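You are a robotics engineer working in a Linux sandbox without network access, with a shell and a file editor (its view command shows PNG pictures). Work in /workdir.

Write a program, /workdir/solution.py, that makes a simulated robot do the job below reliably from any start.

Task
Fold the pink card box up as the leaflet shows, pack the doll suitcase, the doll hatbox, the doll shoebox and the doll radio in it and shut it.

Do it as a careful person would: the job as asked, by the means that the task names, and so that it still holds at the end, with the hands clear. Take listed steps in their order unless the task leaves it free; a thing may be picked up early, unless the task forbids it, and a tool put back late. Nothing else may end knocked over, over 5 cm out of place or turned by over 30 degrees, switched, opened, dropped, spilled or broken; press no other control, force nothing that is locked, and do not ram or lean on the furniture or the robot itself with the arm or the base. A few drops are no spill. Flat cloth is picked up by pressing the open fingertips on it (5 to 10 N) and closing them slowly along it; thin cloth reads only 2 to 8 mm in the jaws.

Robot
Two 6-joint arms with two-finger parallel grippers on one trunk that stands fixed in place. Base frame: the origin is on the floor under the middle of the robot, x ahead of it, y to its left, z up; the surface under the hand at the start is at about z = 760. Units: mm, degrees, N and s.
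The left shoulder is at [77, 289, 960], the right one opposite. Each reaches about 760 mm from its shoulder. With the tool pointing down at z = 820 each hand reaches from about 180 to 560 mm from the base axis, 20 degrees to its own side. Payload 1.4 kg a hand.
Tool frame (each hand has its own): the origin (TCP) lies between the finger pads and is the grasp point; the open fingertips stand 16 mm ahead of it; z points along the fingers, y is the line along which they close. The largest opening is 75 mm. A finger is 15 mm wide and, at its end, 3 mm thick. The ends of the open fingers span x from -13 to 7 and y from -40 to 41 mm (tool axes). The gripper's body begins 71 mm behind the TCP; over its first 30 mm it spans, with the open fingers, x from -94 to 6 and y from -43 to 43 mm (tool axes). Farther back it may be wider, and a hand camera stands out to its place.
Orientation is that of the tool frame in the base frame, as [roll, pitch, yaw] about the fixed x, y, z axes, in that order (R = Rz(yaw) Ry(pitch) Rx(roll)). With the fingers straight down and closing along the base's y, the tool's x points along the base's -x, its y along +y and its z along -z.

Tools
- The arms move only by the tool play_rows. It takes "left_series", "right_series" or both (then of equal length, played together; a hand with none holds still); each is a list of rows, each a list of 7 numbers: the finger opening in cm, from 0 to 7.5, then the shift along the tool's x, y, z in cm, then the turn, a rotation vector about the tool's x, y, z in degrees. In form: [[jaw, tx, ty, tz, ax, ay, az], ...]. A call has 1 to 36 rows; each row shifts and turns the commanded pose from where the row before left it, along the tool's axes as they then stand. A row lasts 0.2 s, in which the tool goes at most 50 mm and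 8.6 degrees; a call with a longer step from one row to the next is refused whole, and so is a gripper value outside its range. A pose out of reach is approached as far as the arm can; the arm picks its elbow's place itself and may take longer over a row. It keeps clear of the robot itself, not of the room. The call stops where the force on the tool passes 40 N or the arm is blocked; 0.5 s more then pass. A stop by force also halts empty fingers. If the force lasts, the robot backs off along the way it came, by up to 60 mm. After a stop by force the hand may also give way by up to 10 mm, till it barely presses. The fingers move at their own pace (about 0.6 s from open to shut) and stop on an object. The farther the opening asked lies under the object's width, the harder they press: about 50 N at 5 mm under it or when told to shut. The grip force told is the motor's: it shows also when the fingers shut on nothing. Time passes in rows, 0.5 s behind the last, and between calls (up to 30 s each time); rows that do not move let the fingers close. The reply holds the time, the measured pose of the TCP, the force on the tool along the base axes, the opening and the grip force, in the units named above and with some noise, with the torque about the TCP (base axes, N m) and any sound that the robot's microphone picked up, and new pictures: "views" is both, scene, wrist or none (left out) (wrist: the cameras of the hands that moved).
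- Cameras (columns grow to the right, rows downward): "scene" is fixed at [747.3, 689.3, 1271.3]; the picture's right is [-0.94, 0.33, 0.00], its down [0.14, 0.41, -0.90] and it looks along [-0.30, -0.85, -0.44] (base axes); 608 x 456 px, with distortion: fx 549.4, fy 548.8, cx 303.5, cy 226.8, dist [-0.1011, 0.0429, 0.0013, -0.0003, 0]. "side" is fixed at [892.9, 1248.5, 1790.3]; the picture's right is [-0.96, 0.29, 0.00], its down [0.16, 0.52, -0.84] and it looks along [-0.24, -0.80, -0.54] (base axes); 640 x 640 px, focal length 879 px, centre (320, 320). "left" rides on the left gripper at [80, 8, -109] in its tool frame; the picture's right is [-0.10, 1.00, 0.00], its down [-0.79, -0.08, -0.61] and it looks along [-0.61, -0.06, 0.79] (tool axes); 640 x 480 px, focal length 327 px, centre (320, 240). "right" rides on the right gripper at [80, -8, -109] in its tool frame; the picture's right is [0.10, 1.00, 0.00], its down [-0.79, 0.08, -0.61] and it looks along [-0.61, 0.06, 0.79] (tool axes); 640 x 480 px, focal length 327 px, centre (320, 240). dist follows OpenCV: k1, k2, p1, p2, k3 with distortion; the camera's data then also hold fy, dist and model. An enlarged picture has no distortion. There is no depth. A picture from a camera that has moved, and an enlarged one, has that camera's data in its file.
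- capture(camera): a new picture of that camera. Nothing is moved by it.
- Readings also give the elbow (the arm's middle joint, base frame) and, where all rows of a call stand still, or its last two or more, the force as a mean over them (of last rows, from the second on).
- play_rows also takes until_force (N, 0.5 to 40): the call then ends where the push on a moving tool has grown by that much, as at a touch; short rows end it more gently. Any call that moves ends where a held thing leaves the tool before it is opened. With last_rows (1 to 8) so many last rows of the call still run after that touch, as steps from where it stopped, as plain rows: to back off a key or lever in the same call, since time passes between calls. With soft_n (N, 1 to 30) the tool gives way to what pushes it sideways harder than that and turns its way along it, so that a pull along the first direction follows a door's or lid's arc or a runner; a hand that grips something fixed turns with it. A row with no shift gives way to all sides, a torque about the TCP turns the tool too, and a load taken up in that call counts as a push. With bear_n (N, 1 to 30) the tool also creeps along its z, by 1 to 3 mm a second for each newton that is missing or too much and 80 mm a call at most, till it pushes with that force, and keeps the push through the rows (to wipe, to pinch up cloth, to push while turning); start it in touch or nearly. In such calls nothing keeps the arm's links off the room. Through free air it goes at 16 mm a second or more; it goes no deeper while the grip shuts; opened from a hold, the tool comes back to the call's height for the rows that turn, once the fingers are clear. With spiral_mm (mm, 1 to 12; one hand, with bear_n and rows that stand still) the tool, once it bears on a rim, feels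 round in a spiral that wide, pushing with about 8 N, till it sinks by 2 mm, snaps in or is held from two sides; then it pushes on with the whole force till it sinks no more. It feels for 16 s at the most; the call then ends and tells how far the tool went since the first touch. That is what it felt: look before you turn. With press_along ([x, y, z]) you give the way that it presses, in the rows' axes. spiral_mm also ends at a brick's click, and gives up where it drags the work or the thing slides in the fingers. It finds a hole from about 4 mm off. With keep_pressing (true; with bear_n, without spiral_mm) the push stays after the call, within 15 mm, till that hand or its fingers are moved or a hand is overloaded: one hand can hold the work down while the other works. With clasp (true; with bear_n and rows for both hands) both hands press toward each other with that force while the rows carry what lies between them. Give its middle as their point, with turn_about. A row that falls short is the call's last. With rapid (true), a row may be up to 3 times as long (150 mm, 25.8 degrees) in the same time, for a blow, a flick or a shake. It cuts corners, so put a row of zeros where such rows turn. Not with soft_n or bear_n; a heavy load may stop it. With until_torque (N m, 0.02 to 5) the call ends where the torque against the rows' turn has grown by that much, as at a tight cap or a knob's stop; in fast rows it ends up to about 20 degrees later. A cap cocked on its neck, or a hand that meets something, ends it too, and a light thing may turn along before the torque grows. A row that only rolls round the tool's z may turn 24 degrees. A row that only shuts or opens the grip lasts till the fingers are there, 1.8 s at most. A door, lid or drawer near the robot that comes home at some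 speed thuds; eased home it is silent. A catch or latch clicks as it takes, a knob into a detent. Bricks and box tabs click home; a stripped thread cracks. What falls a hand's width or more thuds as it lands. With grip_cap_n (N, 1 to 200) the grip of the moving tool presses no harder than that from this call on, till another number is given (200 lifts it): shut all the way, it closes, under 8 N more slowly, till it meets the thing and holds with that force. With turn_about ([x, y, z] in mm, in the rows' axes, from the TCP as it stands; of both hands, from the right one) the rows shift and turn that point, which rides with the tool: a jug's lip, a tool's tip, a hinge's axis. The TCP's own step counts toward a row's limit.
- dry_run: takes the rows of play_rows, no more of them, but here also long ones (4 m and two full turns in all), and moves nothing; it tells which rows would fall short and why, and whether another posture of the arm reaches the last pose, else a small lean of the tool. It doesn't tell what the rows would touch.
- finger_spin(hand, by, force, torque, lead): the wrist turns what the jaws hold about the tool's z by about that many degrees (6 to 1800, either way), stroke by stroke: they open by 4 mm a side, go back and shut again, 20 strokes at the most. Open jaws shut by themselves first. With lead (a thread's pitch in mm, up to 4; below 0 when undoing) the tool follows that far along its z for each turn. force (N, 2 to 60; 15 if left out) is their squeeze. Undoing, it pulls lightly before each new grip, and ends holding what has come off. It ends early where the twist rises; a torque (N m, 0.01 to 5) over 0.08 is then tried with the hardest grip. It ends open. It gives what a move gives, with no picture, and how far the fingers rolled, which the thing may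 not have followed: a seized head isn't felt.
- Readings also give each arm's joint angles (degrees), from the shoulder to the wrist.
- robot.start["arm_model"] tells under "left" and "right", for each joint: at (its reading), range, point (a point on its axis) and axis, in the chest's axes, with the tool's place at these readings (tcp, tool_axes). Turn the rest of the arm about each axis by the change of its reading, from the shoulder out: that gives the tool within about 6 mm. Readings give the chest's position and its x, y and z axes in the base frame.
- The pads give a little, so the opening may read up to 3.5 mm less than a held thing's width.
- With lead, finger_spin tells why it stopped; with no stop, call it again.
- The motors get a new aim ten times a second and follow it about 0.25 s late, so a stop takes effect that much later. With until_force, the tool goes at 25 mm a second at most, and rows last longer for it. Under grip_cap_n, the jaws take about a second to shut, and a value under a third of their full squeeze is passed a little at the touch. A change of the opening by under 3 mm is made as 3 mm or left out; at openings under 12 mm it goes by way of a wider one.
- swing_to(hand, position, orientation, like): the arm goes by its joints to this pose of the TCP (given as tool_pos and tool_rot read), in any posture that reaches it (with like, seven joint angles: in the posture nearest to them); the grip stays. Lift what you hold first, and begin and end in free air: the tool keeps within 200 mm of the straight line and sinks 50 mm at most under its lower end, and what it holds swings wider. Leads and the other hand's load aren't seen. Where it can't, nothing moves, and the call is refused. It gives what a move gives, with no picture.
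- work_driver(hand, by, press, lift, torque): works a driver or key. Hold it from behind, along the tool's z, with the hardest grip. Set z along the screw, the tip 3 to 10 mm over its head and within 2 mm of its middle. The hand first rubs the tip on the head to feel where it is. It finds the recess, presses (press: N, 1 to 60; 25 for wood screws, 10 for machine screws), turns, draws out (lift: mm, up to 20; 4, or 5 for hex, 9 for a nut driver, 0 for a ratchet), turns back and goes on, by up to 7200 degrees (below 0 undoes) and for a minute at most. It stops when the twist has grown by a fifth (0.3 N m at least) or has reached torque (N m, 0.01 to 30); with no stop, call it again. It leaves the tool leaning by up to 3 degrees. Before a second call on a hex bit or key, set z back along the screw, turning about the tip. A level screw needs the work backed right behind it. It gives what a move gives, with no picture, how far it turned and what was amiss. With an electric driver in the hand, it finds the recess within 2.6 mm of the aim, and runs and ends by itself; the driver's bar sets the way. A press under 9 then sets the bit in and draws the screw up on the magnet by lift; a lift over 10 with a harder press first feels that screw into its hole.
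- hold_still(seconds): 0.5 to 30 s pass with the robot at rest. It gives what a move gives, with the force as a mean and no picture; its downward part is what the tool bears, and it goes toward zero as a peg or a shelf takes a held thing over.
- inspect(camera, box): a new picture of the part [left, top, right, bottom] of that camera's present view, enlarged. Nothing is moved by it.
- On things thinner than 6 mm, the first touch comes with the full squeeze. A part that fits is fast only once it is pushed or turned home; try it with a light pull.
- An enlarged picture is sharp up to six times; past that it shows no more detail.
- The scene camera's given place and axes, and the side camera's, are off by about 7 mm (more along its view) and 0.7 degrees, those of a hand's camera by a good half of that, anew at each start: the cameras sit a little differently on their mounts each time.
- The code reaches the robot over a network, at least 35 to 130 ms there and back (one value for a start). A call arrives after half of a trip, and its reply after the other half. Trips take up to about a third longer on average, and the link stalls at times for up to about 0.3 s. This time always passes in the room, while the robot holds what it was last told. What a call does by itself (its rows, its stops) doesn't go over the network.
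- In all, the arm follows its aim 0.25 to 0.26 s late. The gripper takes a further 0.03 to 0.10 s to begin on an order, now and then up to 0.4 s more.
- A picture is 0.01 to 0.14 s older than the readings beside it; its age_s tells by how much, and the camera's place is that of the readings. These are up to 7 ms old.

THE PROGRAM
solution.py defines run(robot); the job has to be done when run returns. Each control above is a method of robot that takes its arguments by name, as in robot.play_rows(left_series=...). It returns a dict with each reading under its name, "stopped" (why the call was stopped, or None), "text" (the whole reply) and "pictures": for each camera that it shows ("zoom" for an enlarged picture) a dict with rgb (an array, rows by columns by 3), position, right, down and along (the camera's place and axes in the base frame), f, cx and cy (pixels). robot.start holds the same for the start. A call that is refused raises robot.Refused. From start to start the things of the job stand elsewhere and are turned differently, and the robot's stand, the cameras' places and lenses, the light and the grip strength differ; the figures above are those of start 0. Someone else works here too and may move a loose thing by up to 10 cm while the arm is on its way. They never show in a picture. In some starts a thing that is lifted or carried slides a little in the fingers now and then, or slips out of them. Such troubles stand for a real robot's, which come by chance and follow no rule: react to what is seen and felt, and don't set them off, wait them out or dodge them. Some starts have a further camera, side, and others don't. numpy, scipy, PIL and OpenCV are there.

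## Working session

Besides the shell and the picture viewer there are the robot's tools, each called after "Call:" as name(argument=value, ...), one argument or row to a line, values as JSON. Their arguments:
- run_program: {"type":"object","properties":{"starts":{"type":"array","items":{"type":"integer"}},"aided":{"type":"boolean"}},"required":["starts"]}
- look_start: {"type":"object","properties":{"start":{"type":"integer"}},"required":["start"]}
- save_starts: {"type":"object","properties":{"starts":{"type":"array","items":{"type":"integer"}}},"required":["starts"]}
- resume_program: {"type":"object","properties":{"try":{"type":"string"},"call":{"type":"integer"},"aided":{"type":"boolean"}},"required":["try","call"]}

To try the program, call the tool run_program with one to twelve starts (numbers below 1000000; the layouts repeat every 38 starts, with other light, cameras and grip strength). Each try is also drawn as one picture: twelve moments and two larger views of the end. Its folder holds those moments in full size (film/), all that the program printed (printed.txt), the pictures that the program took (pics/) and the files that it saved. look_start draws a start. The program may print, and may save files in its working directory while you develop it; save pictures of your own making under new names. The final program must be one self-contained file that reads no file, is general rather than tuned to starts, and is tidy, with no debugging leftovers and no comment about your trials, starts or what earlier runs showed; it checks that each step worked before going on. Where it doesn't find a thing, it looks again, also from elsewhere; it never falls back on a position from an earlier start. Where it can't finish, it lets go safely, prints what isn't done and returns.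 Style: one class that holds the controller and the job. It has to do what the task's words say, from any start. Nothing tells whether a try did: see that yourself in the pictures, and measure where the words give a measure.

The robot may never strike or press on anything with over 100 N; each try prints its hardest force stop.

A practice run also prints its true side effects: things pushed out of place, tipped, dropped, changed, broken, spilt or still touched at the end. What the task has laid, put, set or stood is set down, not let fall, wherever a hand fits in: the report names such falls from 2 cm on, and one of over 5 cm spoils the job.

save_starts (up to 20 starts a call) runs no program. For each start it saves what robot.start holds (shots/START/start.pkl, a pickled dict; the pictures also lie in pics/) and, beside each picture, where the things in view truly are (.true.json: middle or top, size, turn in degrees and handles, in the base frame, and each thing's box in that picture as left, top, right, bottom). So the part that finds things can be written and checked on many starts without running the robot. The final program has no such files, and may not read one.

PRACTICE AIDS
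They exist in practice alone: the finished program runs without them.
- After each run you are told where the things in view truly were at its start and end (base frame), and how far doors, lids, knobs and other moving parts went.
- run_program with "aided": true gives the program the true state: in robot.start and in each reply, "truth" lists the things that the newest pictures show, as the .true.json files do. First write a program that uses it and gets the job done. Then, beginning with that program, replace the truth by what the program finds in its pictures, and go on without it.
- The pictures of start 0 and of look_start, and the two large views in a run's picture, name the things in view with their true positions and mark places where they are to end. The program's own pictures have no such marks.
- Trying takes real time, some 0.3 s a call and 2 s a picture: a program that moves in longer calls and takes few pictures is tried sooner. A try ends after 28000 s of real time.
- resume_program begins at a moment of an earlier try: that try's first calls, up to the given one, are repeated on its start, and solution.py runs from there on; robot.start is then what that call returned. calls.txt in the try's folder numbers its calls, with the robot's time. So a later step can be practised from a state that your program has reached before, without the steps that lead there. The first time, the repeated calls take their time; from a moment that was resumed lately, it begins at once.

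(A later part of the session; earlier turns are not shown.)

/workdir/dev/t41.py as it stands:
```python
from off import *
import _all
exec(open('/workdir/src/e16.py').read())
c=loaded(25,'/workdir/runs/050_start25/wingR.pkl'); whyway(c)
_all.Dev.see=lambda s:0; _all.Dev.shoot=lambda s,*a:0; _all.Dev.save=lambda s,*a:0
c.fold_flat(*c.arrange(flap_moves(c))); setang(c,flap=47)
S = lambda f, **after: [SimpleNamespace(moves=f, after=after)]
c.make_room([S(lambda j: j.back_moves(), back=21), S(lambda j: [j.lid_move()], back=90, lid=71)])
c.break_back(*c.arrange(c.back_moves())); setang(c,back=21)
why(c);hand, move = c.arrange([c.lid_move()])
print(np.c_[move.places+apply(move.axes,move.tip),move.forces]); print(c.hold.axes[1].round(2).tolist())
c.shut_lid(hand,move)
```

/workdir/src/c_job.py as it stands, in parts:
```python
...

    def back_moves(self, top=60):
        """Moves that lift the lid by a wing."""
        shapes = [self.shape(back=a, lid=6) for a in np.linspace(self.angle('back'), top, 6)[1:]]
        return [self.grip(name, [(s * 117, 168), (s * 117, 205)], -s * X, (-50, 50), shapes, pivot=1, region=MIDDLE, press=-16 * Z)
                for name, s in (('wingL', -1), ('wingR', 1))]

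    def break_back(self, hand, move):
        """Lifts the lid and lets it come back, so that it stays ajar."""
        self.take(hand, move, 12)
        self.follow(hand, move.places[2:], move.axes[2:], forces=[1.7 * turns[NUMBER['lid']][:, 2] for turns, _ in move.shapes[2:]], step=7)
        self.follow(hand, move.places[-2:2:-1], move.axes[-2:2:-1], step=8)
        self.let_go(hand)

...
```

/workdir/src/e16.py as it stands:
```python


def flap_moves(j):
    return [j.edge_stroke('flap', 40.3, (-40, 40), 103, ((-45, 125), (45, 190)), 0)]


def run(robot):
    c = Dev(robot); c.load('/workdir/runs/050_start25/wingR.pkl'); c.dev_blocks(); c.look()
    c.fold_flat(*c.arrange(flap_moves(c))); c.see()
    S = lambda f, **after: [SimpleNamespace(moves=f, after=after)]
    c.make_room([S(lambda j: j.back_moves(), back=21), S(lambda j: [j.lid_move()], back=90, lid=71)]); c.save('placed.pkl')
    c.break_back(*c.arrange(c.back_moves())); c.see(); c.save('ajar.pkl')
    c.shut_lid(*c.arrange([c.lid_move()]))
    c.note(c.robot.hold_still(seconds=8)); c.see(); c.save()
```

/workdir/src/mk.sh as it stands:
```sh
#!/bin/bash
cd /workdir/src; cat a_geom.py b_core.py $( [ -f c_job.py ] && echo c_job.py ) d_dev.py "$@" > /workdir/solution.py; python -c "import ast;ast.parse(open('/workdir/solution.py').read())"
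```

```bash
cd /workdir/src; sed -i 's/def back_moves(self, top=60)/def back_moves(self, top=88)/; s/np.linspace(self.angle(.back.), top, 6)\[1:\]\]/np.linspace(self.angle("back"), top, 7)[1:]]/' c_job.py; sed -i "s/self.angle(\"back\")/self.angle('back')/" c_job.py; sed -i 's/self.follow(hand, move.places\[-2:2:-1\], move.axes\[-2:2:-1\], step=8)/self.follow(hand, move.places[-2:3:-1], move.axes[-2:3:-1], step=8)/' c_job.py; sed -i 's/back=21/back=37/g' e16.py ../dev/t41.py; grep -n "def back_moves" -A14 c_job.py; cd ../dev; time python t41.py 2>&1 | tail -50
```

```text
345:    def back_moves(self, top=88):
346-        """Moves that lift the lid by a wing."""
347-        shapes = [self.shape(back=a, lid=6) for a in np.linspace(self.angle('back'), top, 7)[1:]]
348-        return [self.grip(name, [(s * 117, 168), (s * 117, 205)], -s * X, (-50, 50), shapes, pivot=1, region=MIDDLE, press=-16 * Z)
349-                for name, s in (('wingL', -1), ('wingR', 1))]
350-
351-    def break_back(self, hand, move):
352-        """Lifts the lid and lets it come back, so that it stays ajar."""
353-        self.take(hand, move, 12)
354-        self.follow(hand, move.places[2:], move.axes[2:], forces=[1.7 * turns[NUMBER['lid']][:, 2] for turns, _ in move.shapes[2:]], step=7)
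355-        self.follow(hand, move.places[-2:3:-1], move.axes[-2:3:-1], step=8)
356-        self.let_go(hand)
357-
358-    def on_panel(self, name, y, gap=0., **creases):
359-        """A point over the middle of a panel's outer face, after changes of the creases."""
   arranged left q [44.4 40.  98.2 35.5 88.2 93.9] lean 6 at [ 10.1 270.3  18.7] hold (array([-19.8, 145.9,  19.2]), 29) 1s
      miss [0. 0. 0.]
      miss [0. 0. 0.]
      miss [0. 0. 0.]
   slide from [ 530.4 -215.5   49. ] to [365.1 -73.8 209. ] in 16
   arranged right q [ 1.  40.8 92.4 40.7 98.2 40.7] lean 13 at [-95.6  -0.4  33. ] hold None 0s
   arranged right q [  17.8   53.9   71.8   52.6   91.5 -101.6] lean 5 at [-90.6 188.3  26.5] hold (array([25.9,  0.9, 18.9]), 42) 0s
  opt left 0 reach 0 / 816 best []
     room per key [-266. -251. -231. -196. -171. -144. -116.  -88.  -52.  -37.  -32.  -32.  -73.]
  opt right 24 reach 228 / 816 best [2.8]
  opt left 92 reach 717 / 1570 best [2.3]
   arranged right q [-8.7 41.7 77.1 64.  79.5 56.5] lean 9 at [ 14.6 246.3 101.7] hold (array([  6.5, -78.2,  63.5]), 47) 0s
[[ 12.8 252.  102.3   0.   -1.    1.3]
 [ 12.8 237.8  87.3   0.   -1.    1.3]
 [ 12.8 217.8  87.3   0.   -1.    1.3]
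 [ 12.8 177.9 124.9   0.   -1.4   0.9]
 [ 12.8 150.1 141.8   0.   -1.6   0.7]
 [ 12.8 119.8 153.6   0.   -1.7   0.4]
 [ 12.8  89.4 159.7   0.   -1.7   0.1]
 [ 12.8  61.1 160.4   0.   -1.7  -0.2]
 [ 12.8  27.6 143.3   0.   -1.6  -0.8]
 [ 12.8  16.  121.1   0.   -1.6  -1.4]
 [ 12.8  14.4 102.    0.   -1.6  -1.9]
 [ 12.8  17.2  86.2   0.   -1.5  -2.5]
 [ 12.8  60.9  60.    0.   -7.  -11.6]]
[[-0.99, 0.02, 0.13], [0.11, 0.69, 0.72], [-0.07, 0.73, -0.68]]
      miss [ 0. -0.  0.]
      miss [ 0. -0.  0.]
      miss [-0. -0.  0.]
      miss [ 0.  0. -0.]
      miss [-0. -0.  0.]
      miss [-0. -0.  0.]
real	0m5.333s
user	0m6.139s
sys	0m0.412s
```

```bash
cd /workdir/src; ./mk.sh e16.py
```

```text
(no output)
```

Call:
resume_program(
  try="050_start25",
  call=209,
  aided=true,
)

```text
start 25: the program ran to its end; ended at 812 s after 97 calls; force stops 0; side effects: gift lid is still touched; gift flap is still touched; picture: runs/054_start25/film.png
truly, at the start (base frame, mm): pink card box middle [397.0, -119.0, 761.0], turned -125.0 degrees; doll suitcase middle [655.0, 205.0, 773.0], turned 163.0 degrees; pink card box inside top [399.0, -120.0, 763.0], turned -125.0 degrees; doll hatbox middle [569.0, 235.0, 773.0], turned 159.0 degrees; doll shoebox middle [624.0, 125.0, 773.0], turned 152.0 degrees; doll radio middle [539.0, 158.0, 772.0], turned 165.0 degrees; pink card box inner wall middle [275.0, -32.0, 761.0], turned to 0.0 degrees (shut 90.0, open 0.0); pink card box wall top middle [297.0, -48.0, 761.0], turned to -0.0 degrees (shut 90.0, open 0.0); pink card box front wall middle [319.0, -64.0, 761.0], turned to -0.0 degrees (shut 90.0, open 0.0); pink card box right front ear middle [248.0, -161.0, 761.0], turned to -0.0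 degrees (shut 90.0, open 0.0); pink card box right side middle [328.0, -217.0, 761.0], turned to 0.0 degrees (shut 90.0, open 0.0); pink card box left front ear middle [387.0, 36.0, 761.0], turned to -0.0 degrees (shut 90.0, open 0.0); pink card box left side middle [467.0, -20.0, 761.0], turned to 0.0 degrees (shut 90.0, open 0.0); pink card box back wall middle [476.0, -174.0, 761.0], turned to -0.0 degrees (shut 90.0, open 0.0); pink card box right back ear middle [406.0, -272.0, 761.0], turned to 0.0 degrees (shut 90.0, open 0.0); small white tray middle [597.0, 180.0, 765.0], turned 159.0 degrees
truly, at the end (base frame, mm): pink card box middle [364.0, -76.0, 761.0], turned -152.0 degrees; doll suitcase middle [655.0, 205.0, 773.0], turned 163.0 degrees; pink card box inside top [365.0, -78.0, 763.0], turned -152.0 degrees; doll hatbox middle [569.0, 235.0, 773.0], turned 159.0 degrees; doll shoebox middle [624.0, 125.0, 773.0], turned 152.0 degrees; doll radio middle [539.0, 158.0, 772.0], turned 165.0 degrees; pink card box lid flap middle [334.0, -20.0, 870.0], turned to -5.2 degrees (shut 90.0, open 0.0); pink card box wall top middle [332.0, -16.0, 810.0], turned to 89.0 degrees (shut 90.0, open 0.0); pink card box lid middle [371.0, -89.0, 835.0], turned to 72.4 degrees (shut 90.0, open 0.0); pink card box back wall middle [398.0, -142.0, 786.0], turned to 84.8 degrees (shut 90.0, open 0.0); pink card box front wall middle [330.0, -13.0, 786.0], turned to 89.4 degrees (shut 90.0, open 0.0); pink card box right lid wing middle [286.0, -123.0, 820.0], turned to 94.5 degrees (shut 90.0, open 0.0); pink card box left lid wing middle [447.0, -38.0, 820.0], turned to 92.9 degrees (shut 90.0, open 0.0); pink card box right side middle [279.0, -122.0, 786.0],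 turned to 90.1 degrees (shut 90.0, open 0.0); pink card box left side middle [449.0, -32.0, 786.0], turned to 91.6 degrees (shut 90.0, open 0.0); red dress doll right leg middle [342.0, -415.0, 858.0], turned to 66.0 degrees (shut 0.0, open 90.0)
truly, parts that move: pink card box inner wall turns from 90 (shut) to 0 (open) degrees: 0 at the start, 0 to 108.3 on the way, 90.1 at the end; pink card box wall top turns from 90 (shut) to 0 (open) degrees: -0 at the start, -0 to 97.4 on the way, 89 at the end; pink card box front wall turns from 90 (shut) to 0 (open) degrees: -0 at the start, -0 to 90.8 on the way, 89.4 at the end; pink card box right front ear turns from 90 (shut) to 0 (open) degrees: -0 at the start, -78.8 to 172 on the way, 89.6 at the end; pink card box right side turns from 90 (shut) to 0 (open) degrees: 0 at the start, 0 to 162.2 on the way, 90.1 at the end; pink card box left front ear turns from 90 (shut) to 0 (open) degrees: -0 at the start, -78.9 to 172 on the way, 89.6 at the end; pink card box left side turns from 90 (shut) to 0 (open) degrees: 0 at the start, 0 to 161.8 on the way, 91.6 at the end; pink card box back wall turns from 90 (shut) to 0 (open) degrees: -0 at the start, -2 to 90.7 on the way, 84.8 at the end
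tip [  7.4 -66.   95. ] err [-0.5  0.7 -2.7] F [-0.4 -0.6  1.5] w 0.0   t=770/1533
      miss [ 0.5 -0.7  2.7]
272 l lead tip [  8.6 -64.8  91.7] err [ 0.4 -0.5 -4.9] F [ 1.1 -3.7  0.6] w 0.0 lid=62 flap=74  t=771/1535
      miss [-0.7  1.1  2.8]
273 l lead tip [  6.7 -65.2  92.5] err [-0.9 -1.7 -6.4] F [ 0.7 -1.6 -1.2] w 0.0   t=771/1537
      miss [1.1 1.4 2. ]
   now 
276 r shut_lid tip [18.2 58.8 53. ] err [ 5.4 -2.1 -4.9] F [-0.5  3.2  8.6] w 0.0 lid=77 flap=64  t=773/1542
277 l lead tip [  8.9 -52.1  93.6] err [ 0.4  5.9 -0.9] F [-0.1 -1.   1.2] w 0.0   t=774/1545
      miss [-1.1 -7.3 -5.1]
278 l lead tip [  8.6 -58.1  90. ] err [ 0.9  5.9 -0.3] F [-0.2  2.   0.2] w 0.0   t=775/1548
      miss [-0.7 -1.4 -1.6]
279 l lead tip [  5.1 -41.6  97.4] err [-1.9 19.  15.3] F [-0.2 -1.7  0.5] w 0.0 lid=79  t=776/1551
      miss [  2.7 -13.4 -15.9]
280 l lead tip [  7.5 -49.7  88.3] err [-1.7 18.8 14.2] F [-0.3 -0.2  0.5] w 0.0   t=778/1554
      miss [ 0.3 -5.3 -6.8]
281 l lead tip [  7.4 -53.7  84.6] err [-2.1 19.1 15.9] F [-0.2  0.7  1.3] w 0.0 lid=80  t=779/1557
      miss [ 0.5 -1.3 -3.1]
   now 
284 l lead tip [  7.  -51.8  74.4] err [-2.8 24.7 21.7] F [-1.9  0.5  1.2] w 0.0   t=781/1564
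      miss [ 0.8 -5.8 -6.4]
285 l lead tip [  6.7 -54.8  70.9] err [-3.8 26.3 23.3] F [0.8 0.5 2.3] w 0.0 lid=81 flap=61  t=782/1568
      miss [ 1.1 -2.8 -2.9]
286 l lead tip [  8.2 -55.7  70.4] err [-3.2 27.6 25.1] F [-1.4  0.6  0.2] w 0.0 flap=60  t=783/1571
      miss [-0.4 -1.9 -2.4]
   now 
289 l lead tip [  5.7 -51.6  64.3] err [-5.4 35.6 36.9] F [ 0.7 -0.5  2.4] w 0.0 lid=83 flap=50  t=786/1579
      miss [  2.2  -8.3 -12.2]
290 l lead tip [  6.5 -52.2  62.9] err [-6.3 41.7 43.4] F [-0.1  0.4  2. ] w 0.0 flap=47  t=787/1582
      miss [  1.3  -7.8 -10.8]
291 l lead tip [  5.9 -53.9  61.2] err [-8.  46.1 49.7] F [-0.1  1.5  4.1] w 0.0 lid=84 flap=44  t=788/1586
      miss [ 2.  -6.  -9.1]
   now 
saved tucked.pkl at call 293
294 l shut_lid tip [  7.8 -43.2  99.7] err [-0.   1.8 -1.3] F [ 0.9 -3.1 -1.3] w 0.0 lid=83 flap=50  t=794/1601
   now 
297 l shut_lid tip [  7.9 -48.8  48.9] err [ 0.  -3.8 -2.1] F [ 1.4 -4.7 14.9] w 0.0 back=88 lid=91 flap=-13  t=797/1612
   now flap=-16
300 r shut_lid tip [16.7 61.5 97.1] err [ 4.   0.6 -0.9] F [ 0.2 -0.5 -1.2] w 0.0 lid=93 flap=-34 rearR=89  t=800/1622
   now 
302 l shut_lid tip [  7.4 -41.6 100.7] err [-0.5  3.4 -0.3] F [ 0.8 -0.1 -0.8] w 0.0 back=85 lid=73 flap=-6  t=803/1630
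   now 
   now 
saved state.pkl at call 306
```

```bash
cd /workdir; head -70 runs/054_start25/printed.txt | cut -c1-200; ls runs/054_start25/pics | tail -40
```

```text
   arranged left q [44.4 40.  98.2 35.5 88.2 93.9] lean 6 at [ 10.1 270.3  18.7] hold (array([-19.8, 145.9,  19.2]), 29) 31s
215 l break_crease tip [  3.9 298.7  -1.1] err [0.1 0.2 0.4] F [-0.4  0.7  4. ] w 60.1 front=89? top=89? inner=90 sideR=90 sideL=92 earR=90? earL=90? rearR=93 rearL=94 wingR=95 wingL=93 box [ 531. -21
216 l break_crease tip [  6.2 285.1   1. ] err [  2.3 -13.6   2.1] F [ 1.1 15.7  0.7] w 61.4   t=621/1229
217 l break_crease tip [  6.4 217.2  42.8] err [  0.2 -53.4  10.9] F [-0.2 -1.2  1.3] w 60.1 flap=11  t=627/1243
218 l break_crease tip [  1.6 297.5  30.8] err [-1.   0.2 -3.4] F [ 0.3 -3.8 -1. ] w 60.1   t=630/1251
220 l fold_flat tip [  4.2 297.    0.1] err [ 0.4 -1.5  1.1] F [-0.5  2.4  1.3] w 60.1   t=633/1258
221 l fold_flat tip [  4.3 255.6  33.4] err [  0.5 -21.6  10.4] F [ 0.6  5.7 -1.9] w 47.2 flap=92  t=637/1267
222 l lead tip [  4.1 251.9  31.9] err [  0.3 -20.6   7.2] F [1.  6.5 0.4] w 38.9 flap=106  t=638/1270
      miss [-0.3 20.6 -7.2]
223 l lead tip [  3.3 247.7  30. ] err [ -0.2 -32.8  11.1] F [ 0.3 -0.8  1.2] w 38.5 flap=115  t=639/1274
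      miss [ 0.5 24.8 -5.3]
224 l lead tip [  3.2 246.4  29.6] err [ -0.7 -42.1  15. ] F [ 0.2 -0.8  2.3] w 38.5 flap=116  t=640/1278
      miss [ 0.6 26.1 -4.9]
225 l lead tip [  4.8 253.6  26.8] err [  0.3 -40.   11.5] F [ 0.3 -1.3  1.2] w 29.9 flap=112  t=642/1281
      miss [-1.  16.   2.5]
226 l lead tip [  2.4 262.7  27. ] err [ -1.3 -38.9   9.8] F [ 0.5 -0.2  0.4] w 29.9 flap=97  t=643/1284
      miss [1.4 6.9 2.2]
227 l lead tip [  5.  265.2  25.7] err [  0.2 -35.3   7.1] F [0.1 4.9 1. ] w 29.9 flap=92  t=644/1286
      miss [-1.1 -2.2  3.2]
228 l lead tip [  3.7 267.5  26.4] err [ -0.1 -31.3   5.4] F [-0.2  3.7  0.2] w 29.9 flap=88  t=645/1289
      miss [ 0.1 -4.5  2.4]
229 l lead tip [  4.6 267.1  26. ] err [  0.7 -28.    3. ] F [-0.6  4.4  0.4] w 30.1   t=646/1292
      miss [-0.8 -4.1  2.9]
230 l fold_flat tip [  4.  299.1  56.4] err [ 0.2 -0.5 -2.8] F [ 0.1  1.1 -1.5] w 29.9 flap=63  t=650/1302
   now 
   slide from [ 530.4 -215.5   49. ] to [370.8 -80.9 209. ] in 16
   arranged right q [ 1.  40.8 92.4 40.7 98.2 40.7] lean 13 at [-95.6  -0.4  33. ] hold None 15s
236 r take tip [-98.   -3.3  18.8] err [-2.   0.4  0.4] F [1.4 0.3 0.6] w 36.0   t=668/1328
239 r slide tip [ 87.1 181.2  18. ] err [-1.3  1.7 -0.3] F [ 2.7 -0.3 -1.6] w 2.2  box [ 365.  -77. -152.] t=682/1365
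241 r let_go tip [-91.1   7.8  58.2] err [ 3.7  1.6 -4. ] F [ 2.3 -0.2 -1.3] w 36.2   t=685/1369
   slid: est [370.8 -80.9 209. ] true [ 365.  -77. -152.]
saved placed.pkl at call 242
   arranged right q [  16.6   53.3   71.8   54.1   86.2 -101.8] lean 4 at [-90.6 180.4  26.5] hold (array([25.9,  0.9, 18.9]), 42) 24s
247 r take tip [-87.1 181.3  10.7] err [ 4.3  1.4 -0.8] F [-1.7  1.  -0.8] w 36.2   t=707/1399
249 r break_back tip [-92.1  61.7 100.8] err [-0.6 11.6  6. ] F [ 4.3  5.2 -0.8] w 3.1 back=89 lid=-2 wingL=91  t=718/1427
250 r break_back tip [-92.9 124.5  87.7] err [-1.5 -4.7  4.8] F [-3.5 -1.2  0.4] w 3.1 back=47 lid=13 wingL=93  t=721/1436
252 r let_go tip [-85.3 119.3 122.8] err [ 3.5 -0.4 -4. ] F [-0.3 -0.1 -1.4] w 35.8 back=32 lid=-0?  t=724/1443
   now 
saved ajar.pkl at call 253
   arranged right q [-10.1  42.6  78.6  61.6  79.5  56.1] lean 9 at [ 14.6 254.8  88.9] hold (array([ 10. , -77.3,  64.3]), 49) 24s
259 r shut_lid tip [ 15.8 246.   72.1] err [ 3.  -0.3 -2.3] F [-1.4  1.9  0.4] w 0.0   t=745/1471
261 r shut_lid tip [16.7 10.7 86.4] err [ 3.9 -6.5  0.2] F [-0.4 -0.6  2.8] w 0.0 back=91 lid=60  t=758/1501
   now 
263 l shut_lid tip [  8.1 -73.8 119.2] err [ 0.3  2.9 -2.5] F [-0.3 -1.2 -0.2] w 0.0   t=762/1511
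saved over.pkl at call 264
265 l shut_lid tip [  8.5 -65.8  96. ] err [ 0.7  0.2 -4.4] F [ 0.7 -1.5  1.1] w 0.0 flap=69  t=764/1516
   now 
268 r shut_lid tip [16.5 61.7 57. ] err [ 3.8  0.8 -1. ] F [0.9 2.  6.9] w 0.0   t=769/1528
   now 
271 l lead tip [  7.4 -66.   95. ] err [-0.5  0.7 -2.7] F [-0.4 -0.6  1.5] w 0.0   t=770/1533
      miss [ 0.5 -0.7  2.7]
272 l lead tip [  8.6 -64.8  91.7] err [ 0.4 -0.5 -4.9] F [ 1.1 -3.7  0.6] w 0.0 lid=62 flap=74  t=771/1535
      miss [-0.7  1.1  2.8]
273 l lead tip [  6.7 -65.2  92.5] err [-0.9 -1.7 -6.4] F [ 0.7 -1.6 -1.2] w 0.0   t=771/1537
      miss [1.1 1.4 2. ]
   now 
276 r shut_lid tip [18.2 58.8 53. ] err [ 5.4 -2.1 -4.9] F [-0.5  3.2  8.6] w 0.0 lid=77 flap=64  t=773/1542
277 l lead tip [  8.9 -52.1  93.6] err [ 0.4  5.9 -0.9] F [-0.1 -1.   1.2] w 0.0   t=774/1545
      miss [-1.1 -7.3 -5.1]
278 l lead tip [  8.6 -58.1  90. ] err [ 0.9  5.9 -0.3] F [-0.2  2.   0.2] w 0.0   t=775/1548
      miss [-0.7 -1.4 -1.6]
279 l lead tip [  5.1 -41.6  97.4] err [-1.9 19.  15.3] F [-0.2 -1.7  0.5] w 0.0 lid=79  t=776/1551
      miss [  2.7 -13.4 -15.9]
280 l lead tip [  7.5 -49.7  88.3] err [-1.7 18.8 14.2] F [-0.3 -0.2  0.5] w 0.0   t=778/1554
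      miss [ 0.3 -5.3 -6.8]
281 l lead tip [  7.4 -53.7  84.6] err [-2.1 19.1 15.9] F [-0.2  0.7  1.3] w 0.0 lid=80  t=779/1557
      miss [ 0.5 -1.3 -3.1]
   now 
284 l lead tip [  7.  -51.8  74.4] err [-2.8 24.7 21.7] F [-1.9  0.5  1.2] w 0.0   t=781/1564
      miss [ 0.8 -5.8 -6.4]
311_side.json
311_side.png
312_left.json
312_left.png
314_side.json
314_side.png
315_left.json
315_left.png
319_side.json
319_side.png
320_left.json
320_left.png
327_side.json
327_side.png
328_left.json
328_left.png
333_side.json
333_side.png
334_left.json
334_left.png
338_side.json
338_side.png
339_left.json
339_left.png
341_side.json
341_side.png
342_left.json
342_left.png
344_side.json
344_side.png
345_left.json
345_left.png
347_side.json
347_side.png
349_side.json
349_side.png
350_left.json
350_left.png
352_side.json
352_side.png
```

```bash
cd /workdir/dev; cat mont.py; python - <<'E'
import cv2,glob,numpy as np
fs=sorted(glob.glob('/workdir/runs/054_start25/pics/3*_left.png'))
print(fs)
ims=[cv2.imread(f)[100:420,120:520] for f in fs]
for im,f in zip(ims,fs): cv2.putText(im,f[-12:-9],(5,20),0,.7,(0,0,0),2)
while len(ims)%4: ims.append(0*ims[0])
cv2.imwrite('/workdir/m1.png',np.vstack([np.hstack(ims[i:i+4]) for i in range(0,len(ims),4)]))
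fs=sorted(glob.glob('/workdir/runs/054_start25/pics/3*_side.png'))
ims=[cv2.resize(cv2.imread(f)[200:350,280:480],None,fx=2,fy=2,interpolation=cv2.INTER_CUBIC) for f in fs]
for im,f in zip(ims,fs): cv2.putText(im,f[-12:-9],(5,20),0,.7,(0,0,0),2)
while len(ims)%4: ims.append(0*ims[0])
cv2.imwrite('/workdir/m2.png',np.vstack([np.hstack(ims[i:i+4]) for i in range(0,len(ims),4)]))
E
```

```text
import sys
from util import *
run=sys.argv[1]; pat=sys.argv[2] if len(sys.argv)>2 else ''; n=int(sys.argv[3]) if len(sys.argv)>3 else 3; sc=float(sys.argv[4]) if len(sys.argv)>4 else 1
import re
d=glob.glob(f'/workdir/runs/{run}_*')[0]
fs=[f for f in sorted(glob.glob(d+'/pics/*.png'),key=lambda f:(int(f.split('/')[-1].split('_')[0]),f)) if re.search(pat,f.split('/')[-1]) and not f.split('/')[-1].startswith('000')]
ims=[]
for f in fs:
    im=cv2.resize(np.array(Image.open(f).convert('RGB')),None,fx=sc,fy=sc,interpolation=cv2.INTER_AREA); cv2.putText(im,f.split('/')[-1][:-4],(3,15),0,.5,(0,255,0),1); ims.append(im)
print(len(ims)); montage(ims,n,'/workdir/m1.png')
['/workdir/runs/054_start25/pics/309_left.png', '/workdir/runs/054_start25/pics/312_left.png', '/workdir/runs/054_start25/pics/315_left.png', '/workdir/runs/054_start25/pics/320_left.png', '/workdir/runs/054_start25/pics/328_left.png', '/workdir/runs/054_start25/pics/334_left.png', '/workdir/runs/054_start25/pics/339_left.png', '/workdir/runs/054_start25/pics/342_left.png', '/workdir/runs/054_start25/pics/345_left.png', '/workdir/runs/054_start25/pics/350_left.png']
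```

View /workdir/m1.png

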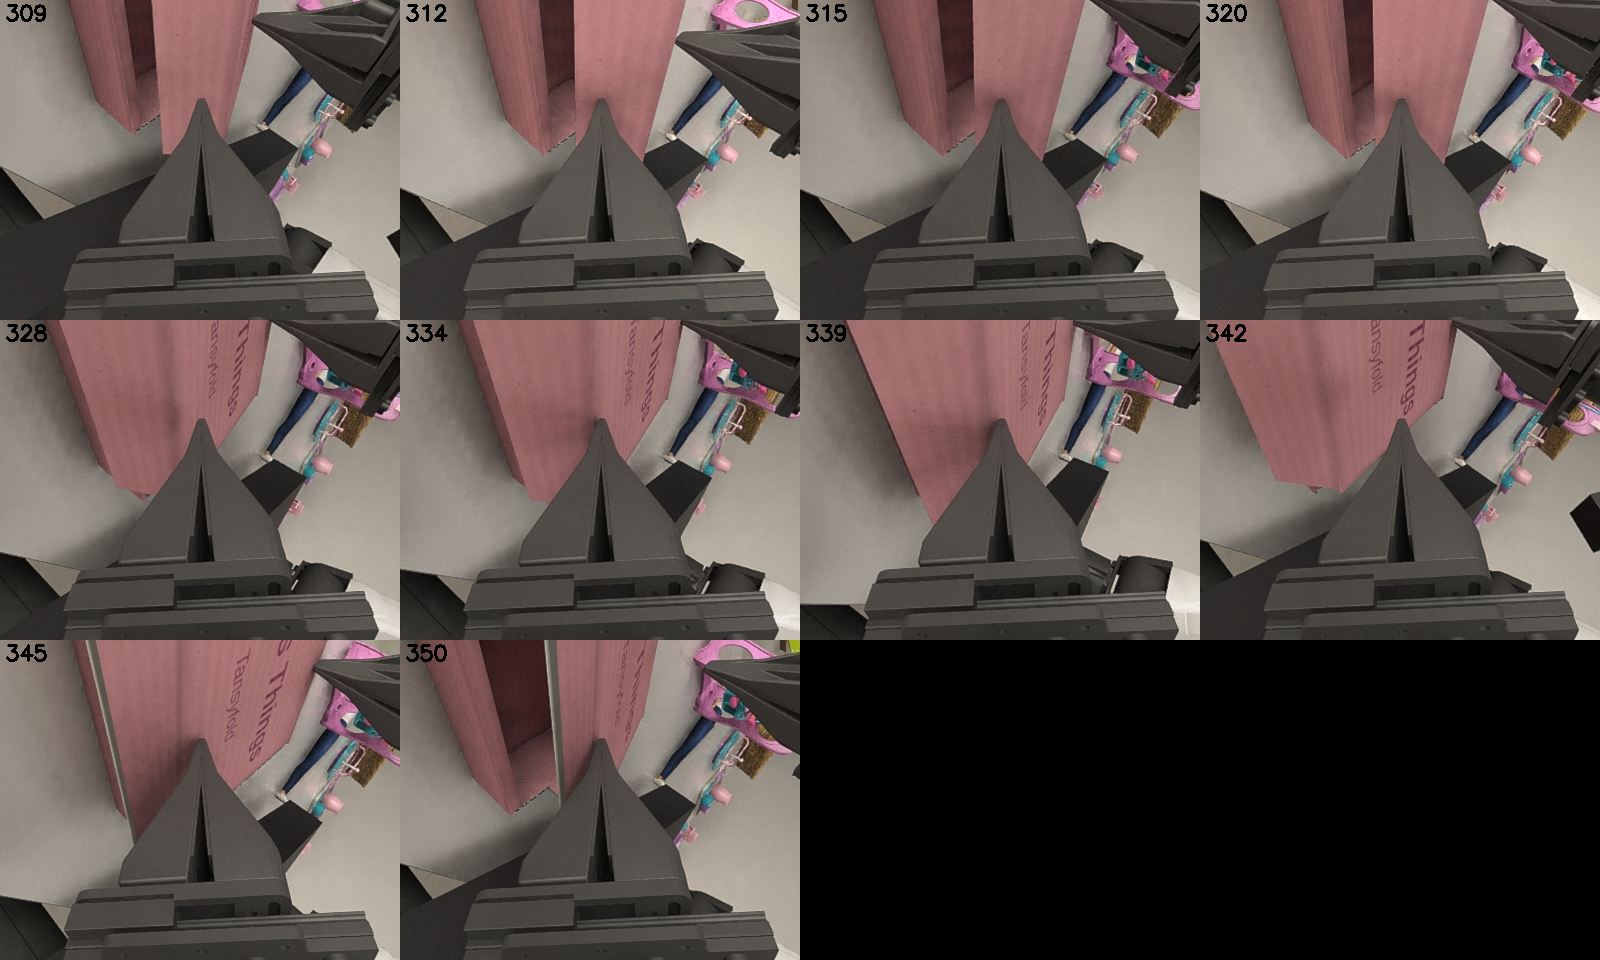

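View /workdir/m2.png

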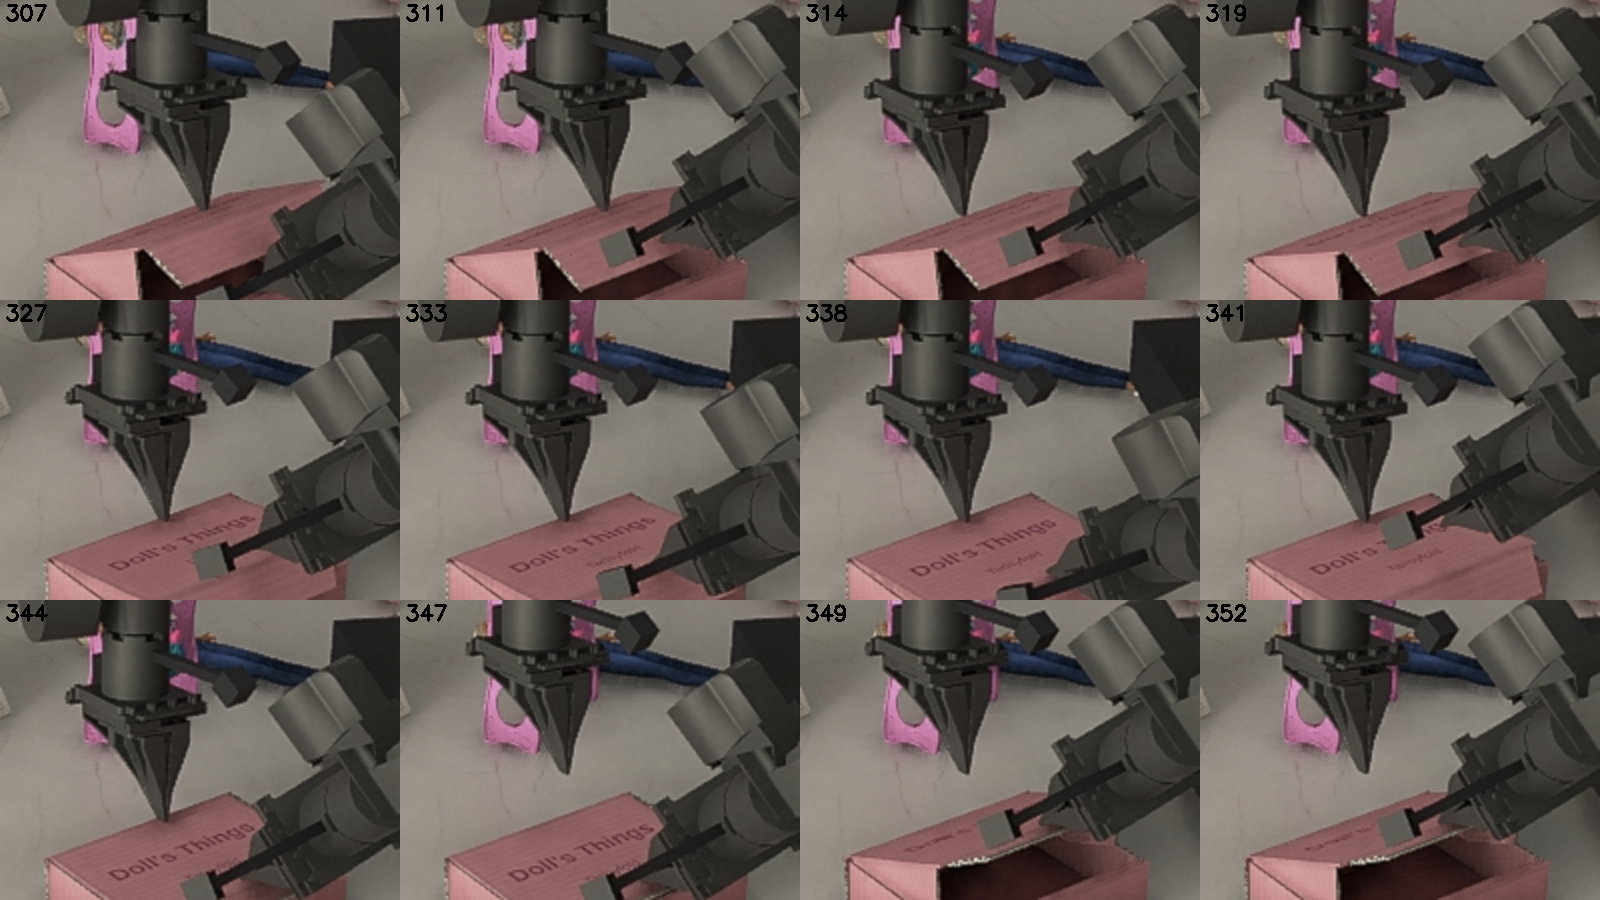

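```bash
cd /workdir; tail -25 runs/053_start25/printed.txt | cut -c1-220; ls runs/054_start25 runs/054_start25/film; tail -5 runs/054_start25/calls.txt | cut -c1-200
```

```text
265 r close tip [-4.3 -2.4 75.6] err [ 1.9 -2.7  0.7] F [-0.4 -0.5  3.6] w 0.0 lid=72  t=761/202
265 hold tip [ -0.2 -68.1  48.2] err [-0.7 -1.  -1.8] F [ 0.9 -2.6 11.7] w 0.0   t=761/202
   now 
268 r close tip [-3.9 -0.5 74.7] err [ 2.2 -0.8 -0.2] F [ 2.  -0.6  4.9] w 0.0   t=762/206
   now 
saved down.pkl at call 269
270 l close tip [  0.4 -74.6  56.9] err [-0.   0.5 -3.1] F [-0.2  1.5 -0.8] w 0.0 front=89  t=765/212
   now 
273 l close tip [ -1.2 -58.9  56.5] err [-1.7  0.3 -3.5] F [ 0.6 -2.3  0.4] w 0.0 back=89 lid=75 flap=98 box [ 342.  -58. -152.] t=766/217
   now flap=98
276 l close tip [ -1.2 -83.3  59.9] err [-1.6 -1.2 -3.1] F [-0.5  0.7 -1.2] w 0.0 back=88 lid=76 flap=94  t=769/224
   now 
saved in.pkl at call 278
279 r close tip [ 1.   5.6 48.3] err [  7.1   5.3 -11.6] F [-1.2 -1.2  6.4] w 0.0 lid=95 rearL=92 box [ 341.  -64. -152.] t=770/229
   now 
281 r close tip [-2.   1.  48.9] err [  4.1   0.7 -11.1] F [-3.3 -3.3  7.4] w 0.0 rearL=90  t=771/232
   now 
283 r close tip [-0.6  2.  47.5] err [  5.5   1.6 -12.4] F [ 0.1 -3.4 13.5] w 0.0   t=773/237
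   now 
285 r close tip [ 0.5  2.6 45.9] err [  6.6   2.3 -14. ] F [ 0.3 -3.  21.9] w 0.0   t=774/240
   now 
288 r close tip [ -3.5   2.2 114.3] err [ 2.6  1.9 -0.6] F [ 2.1 -1.2 -1.4] w 0.0 back=80 lid=60 rearR=89 box [ 339.  -61. -152.] t=779/254
   now 
   now 
saved state.pkl at call 292
runs/054_start25:
ajar.pkl
calls.txt
film
film.png
log.pkl
over.pkl
pics
placed.pkl
printed.txt
solution.py
state.pkl
tucked.pkl

runs/054_start25/film:
00_0s.png
01_39s.png
02_78s.png
03_114s.png
04_150s.png
05_193s.png
06_249s.png
07_314s.png
08_395s.png
09_526s.png
10_663s.png
11_812s.png
302 803.3 s play_rows
303 803.4 s capture
304 803.5 s capture
305 812.2 s hold_still
306 812.3 s capture
```

```bash
cd /workdir; ls start0/pics pics | head -30; ls dev
```

```text
pics:

start0/pics:
000_left.json
000_left.png
000_right.json
000_right.png
000_scene.json
000_scene.png
000_side.json
000_side.png
_all.py
b_core_old5.py
base0.py
base1.py
c_job_old.py
c_job_old2.py
c_job_old3.py
c_job_old4.py
c_job_old5.py
cal_009_start25.pkl
cal_009_start34.pkl
e1.py
e2.py
e3.py
e4.py
kin.py
lib.py
maps.py
mont.py
mosaic.png
o.txt
off.py
t1.py
t10.py
t11.py
t12.py
t2.py
t20.py
t21.py
t22.py
t23.py
t3.py
t30.py
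t31.py
t32.py
t33.py
t34.py
t35.py
t36.py
t37.py
t38.py
t39.py
t4.py
t40.py
t41.py
t42.py
t43.py
t44.py
t5.py
t6.py
t7.py
t8.py
t9.py
util.py
vis.py
```

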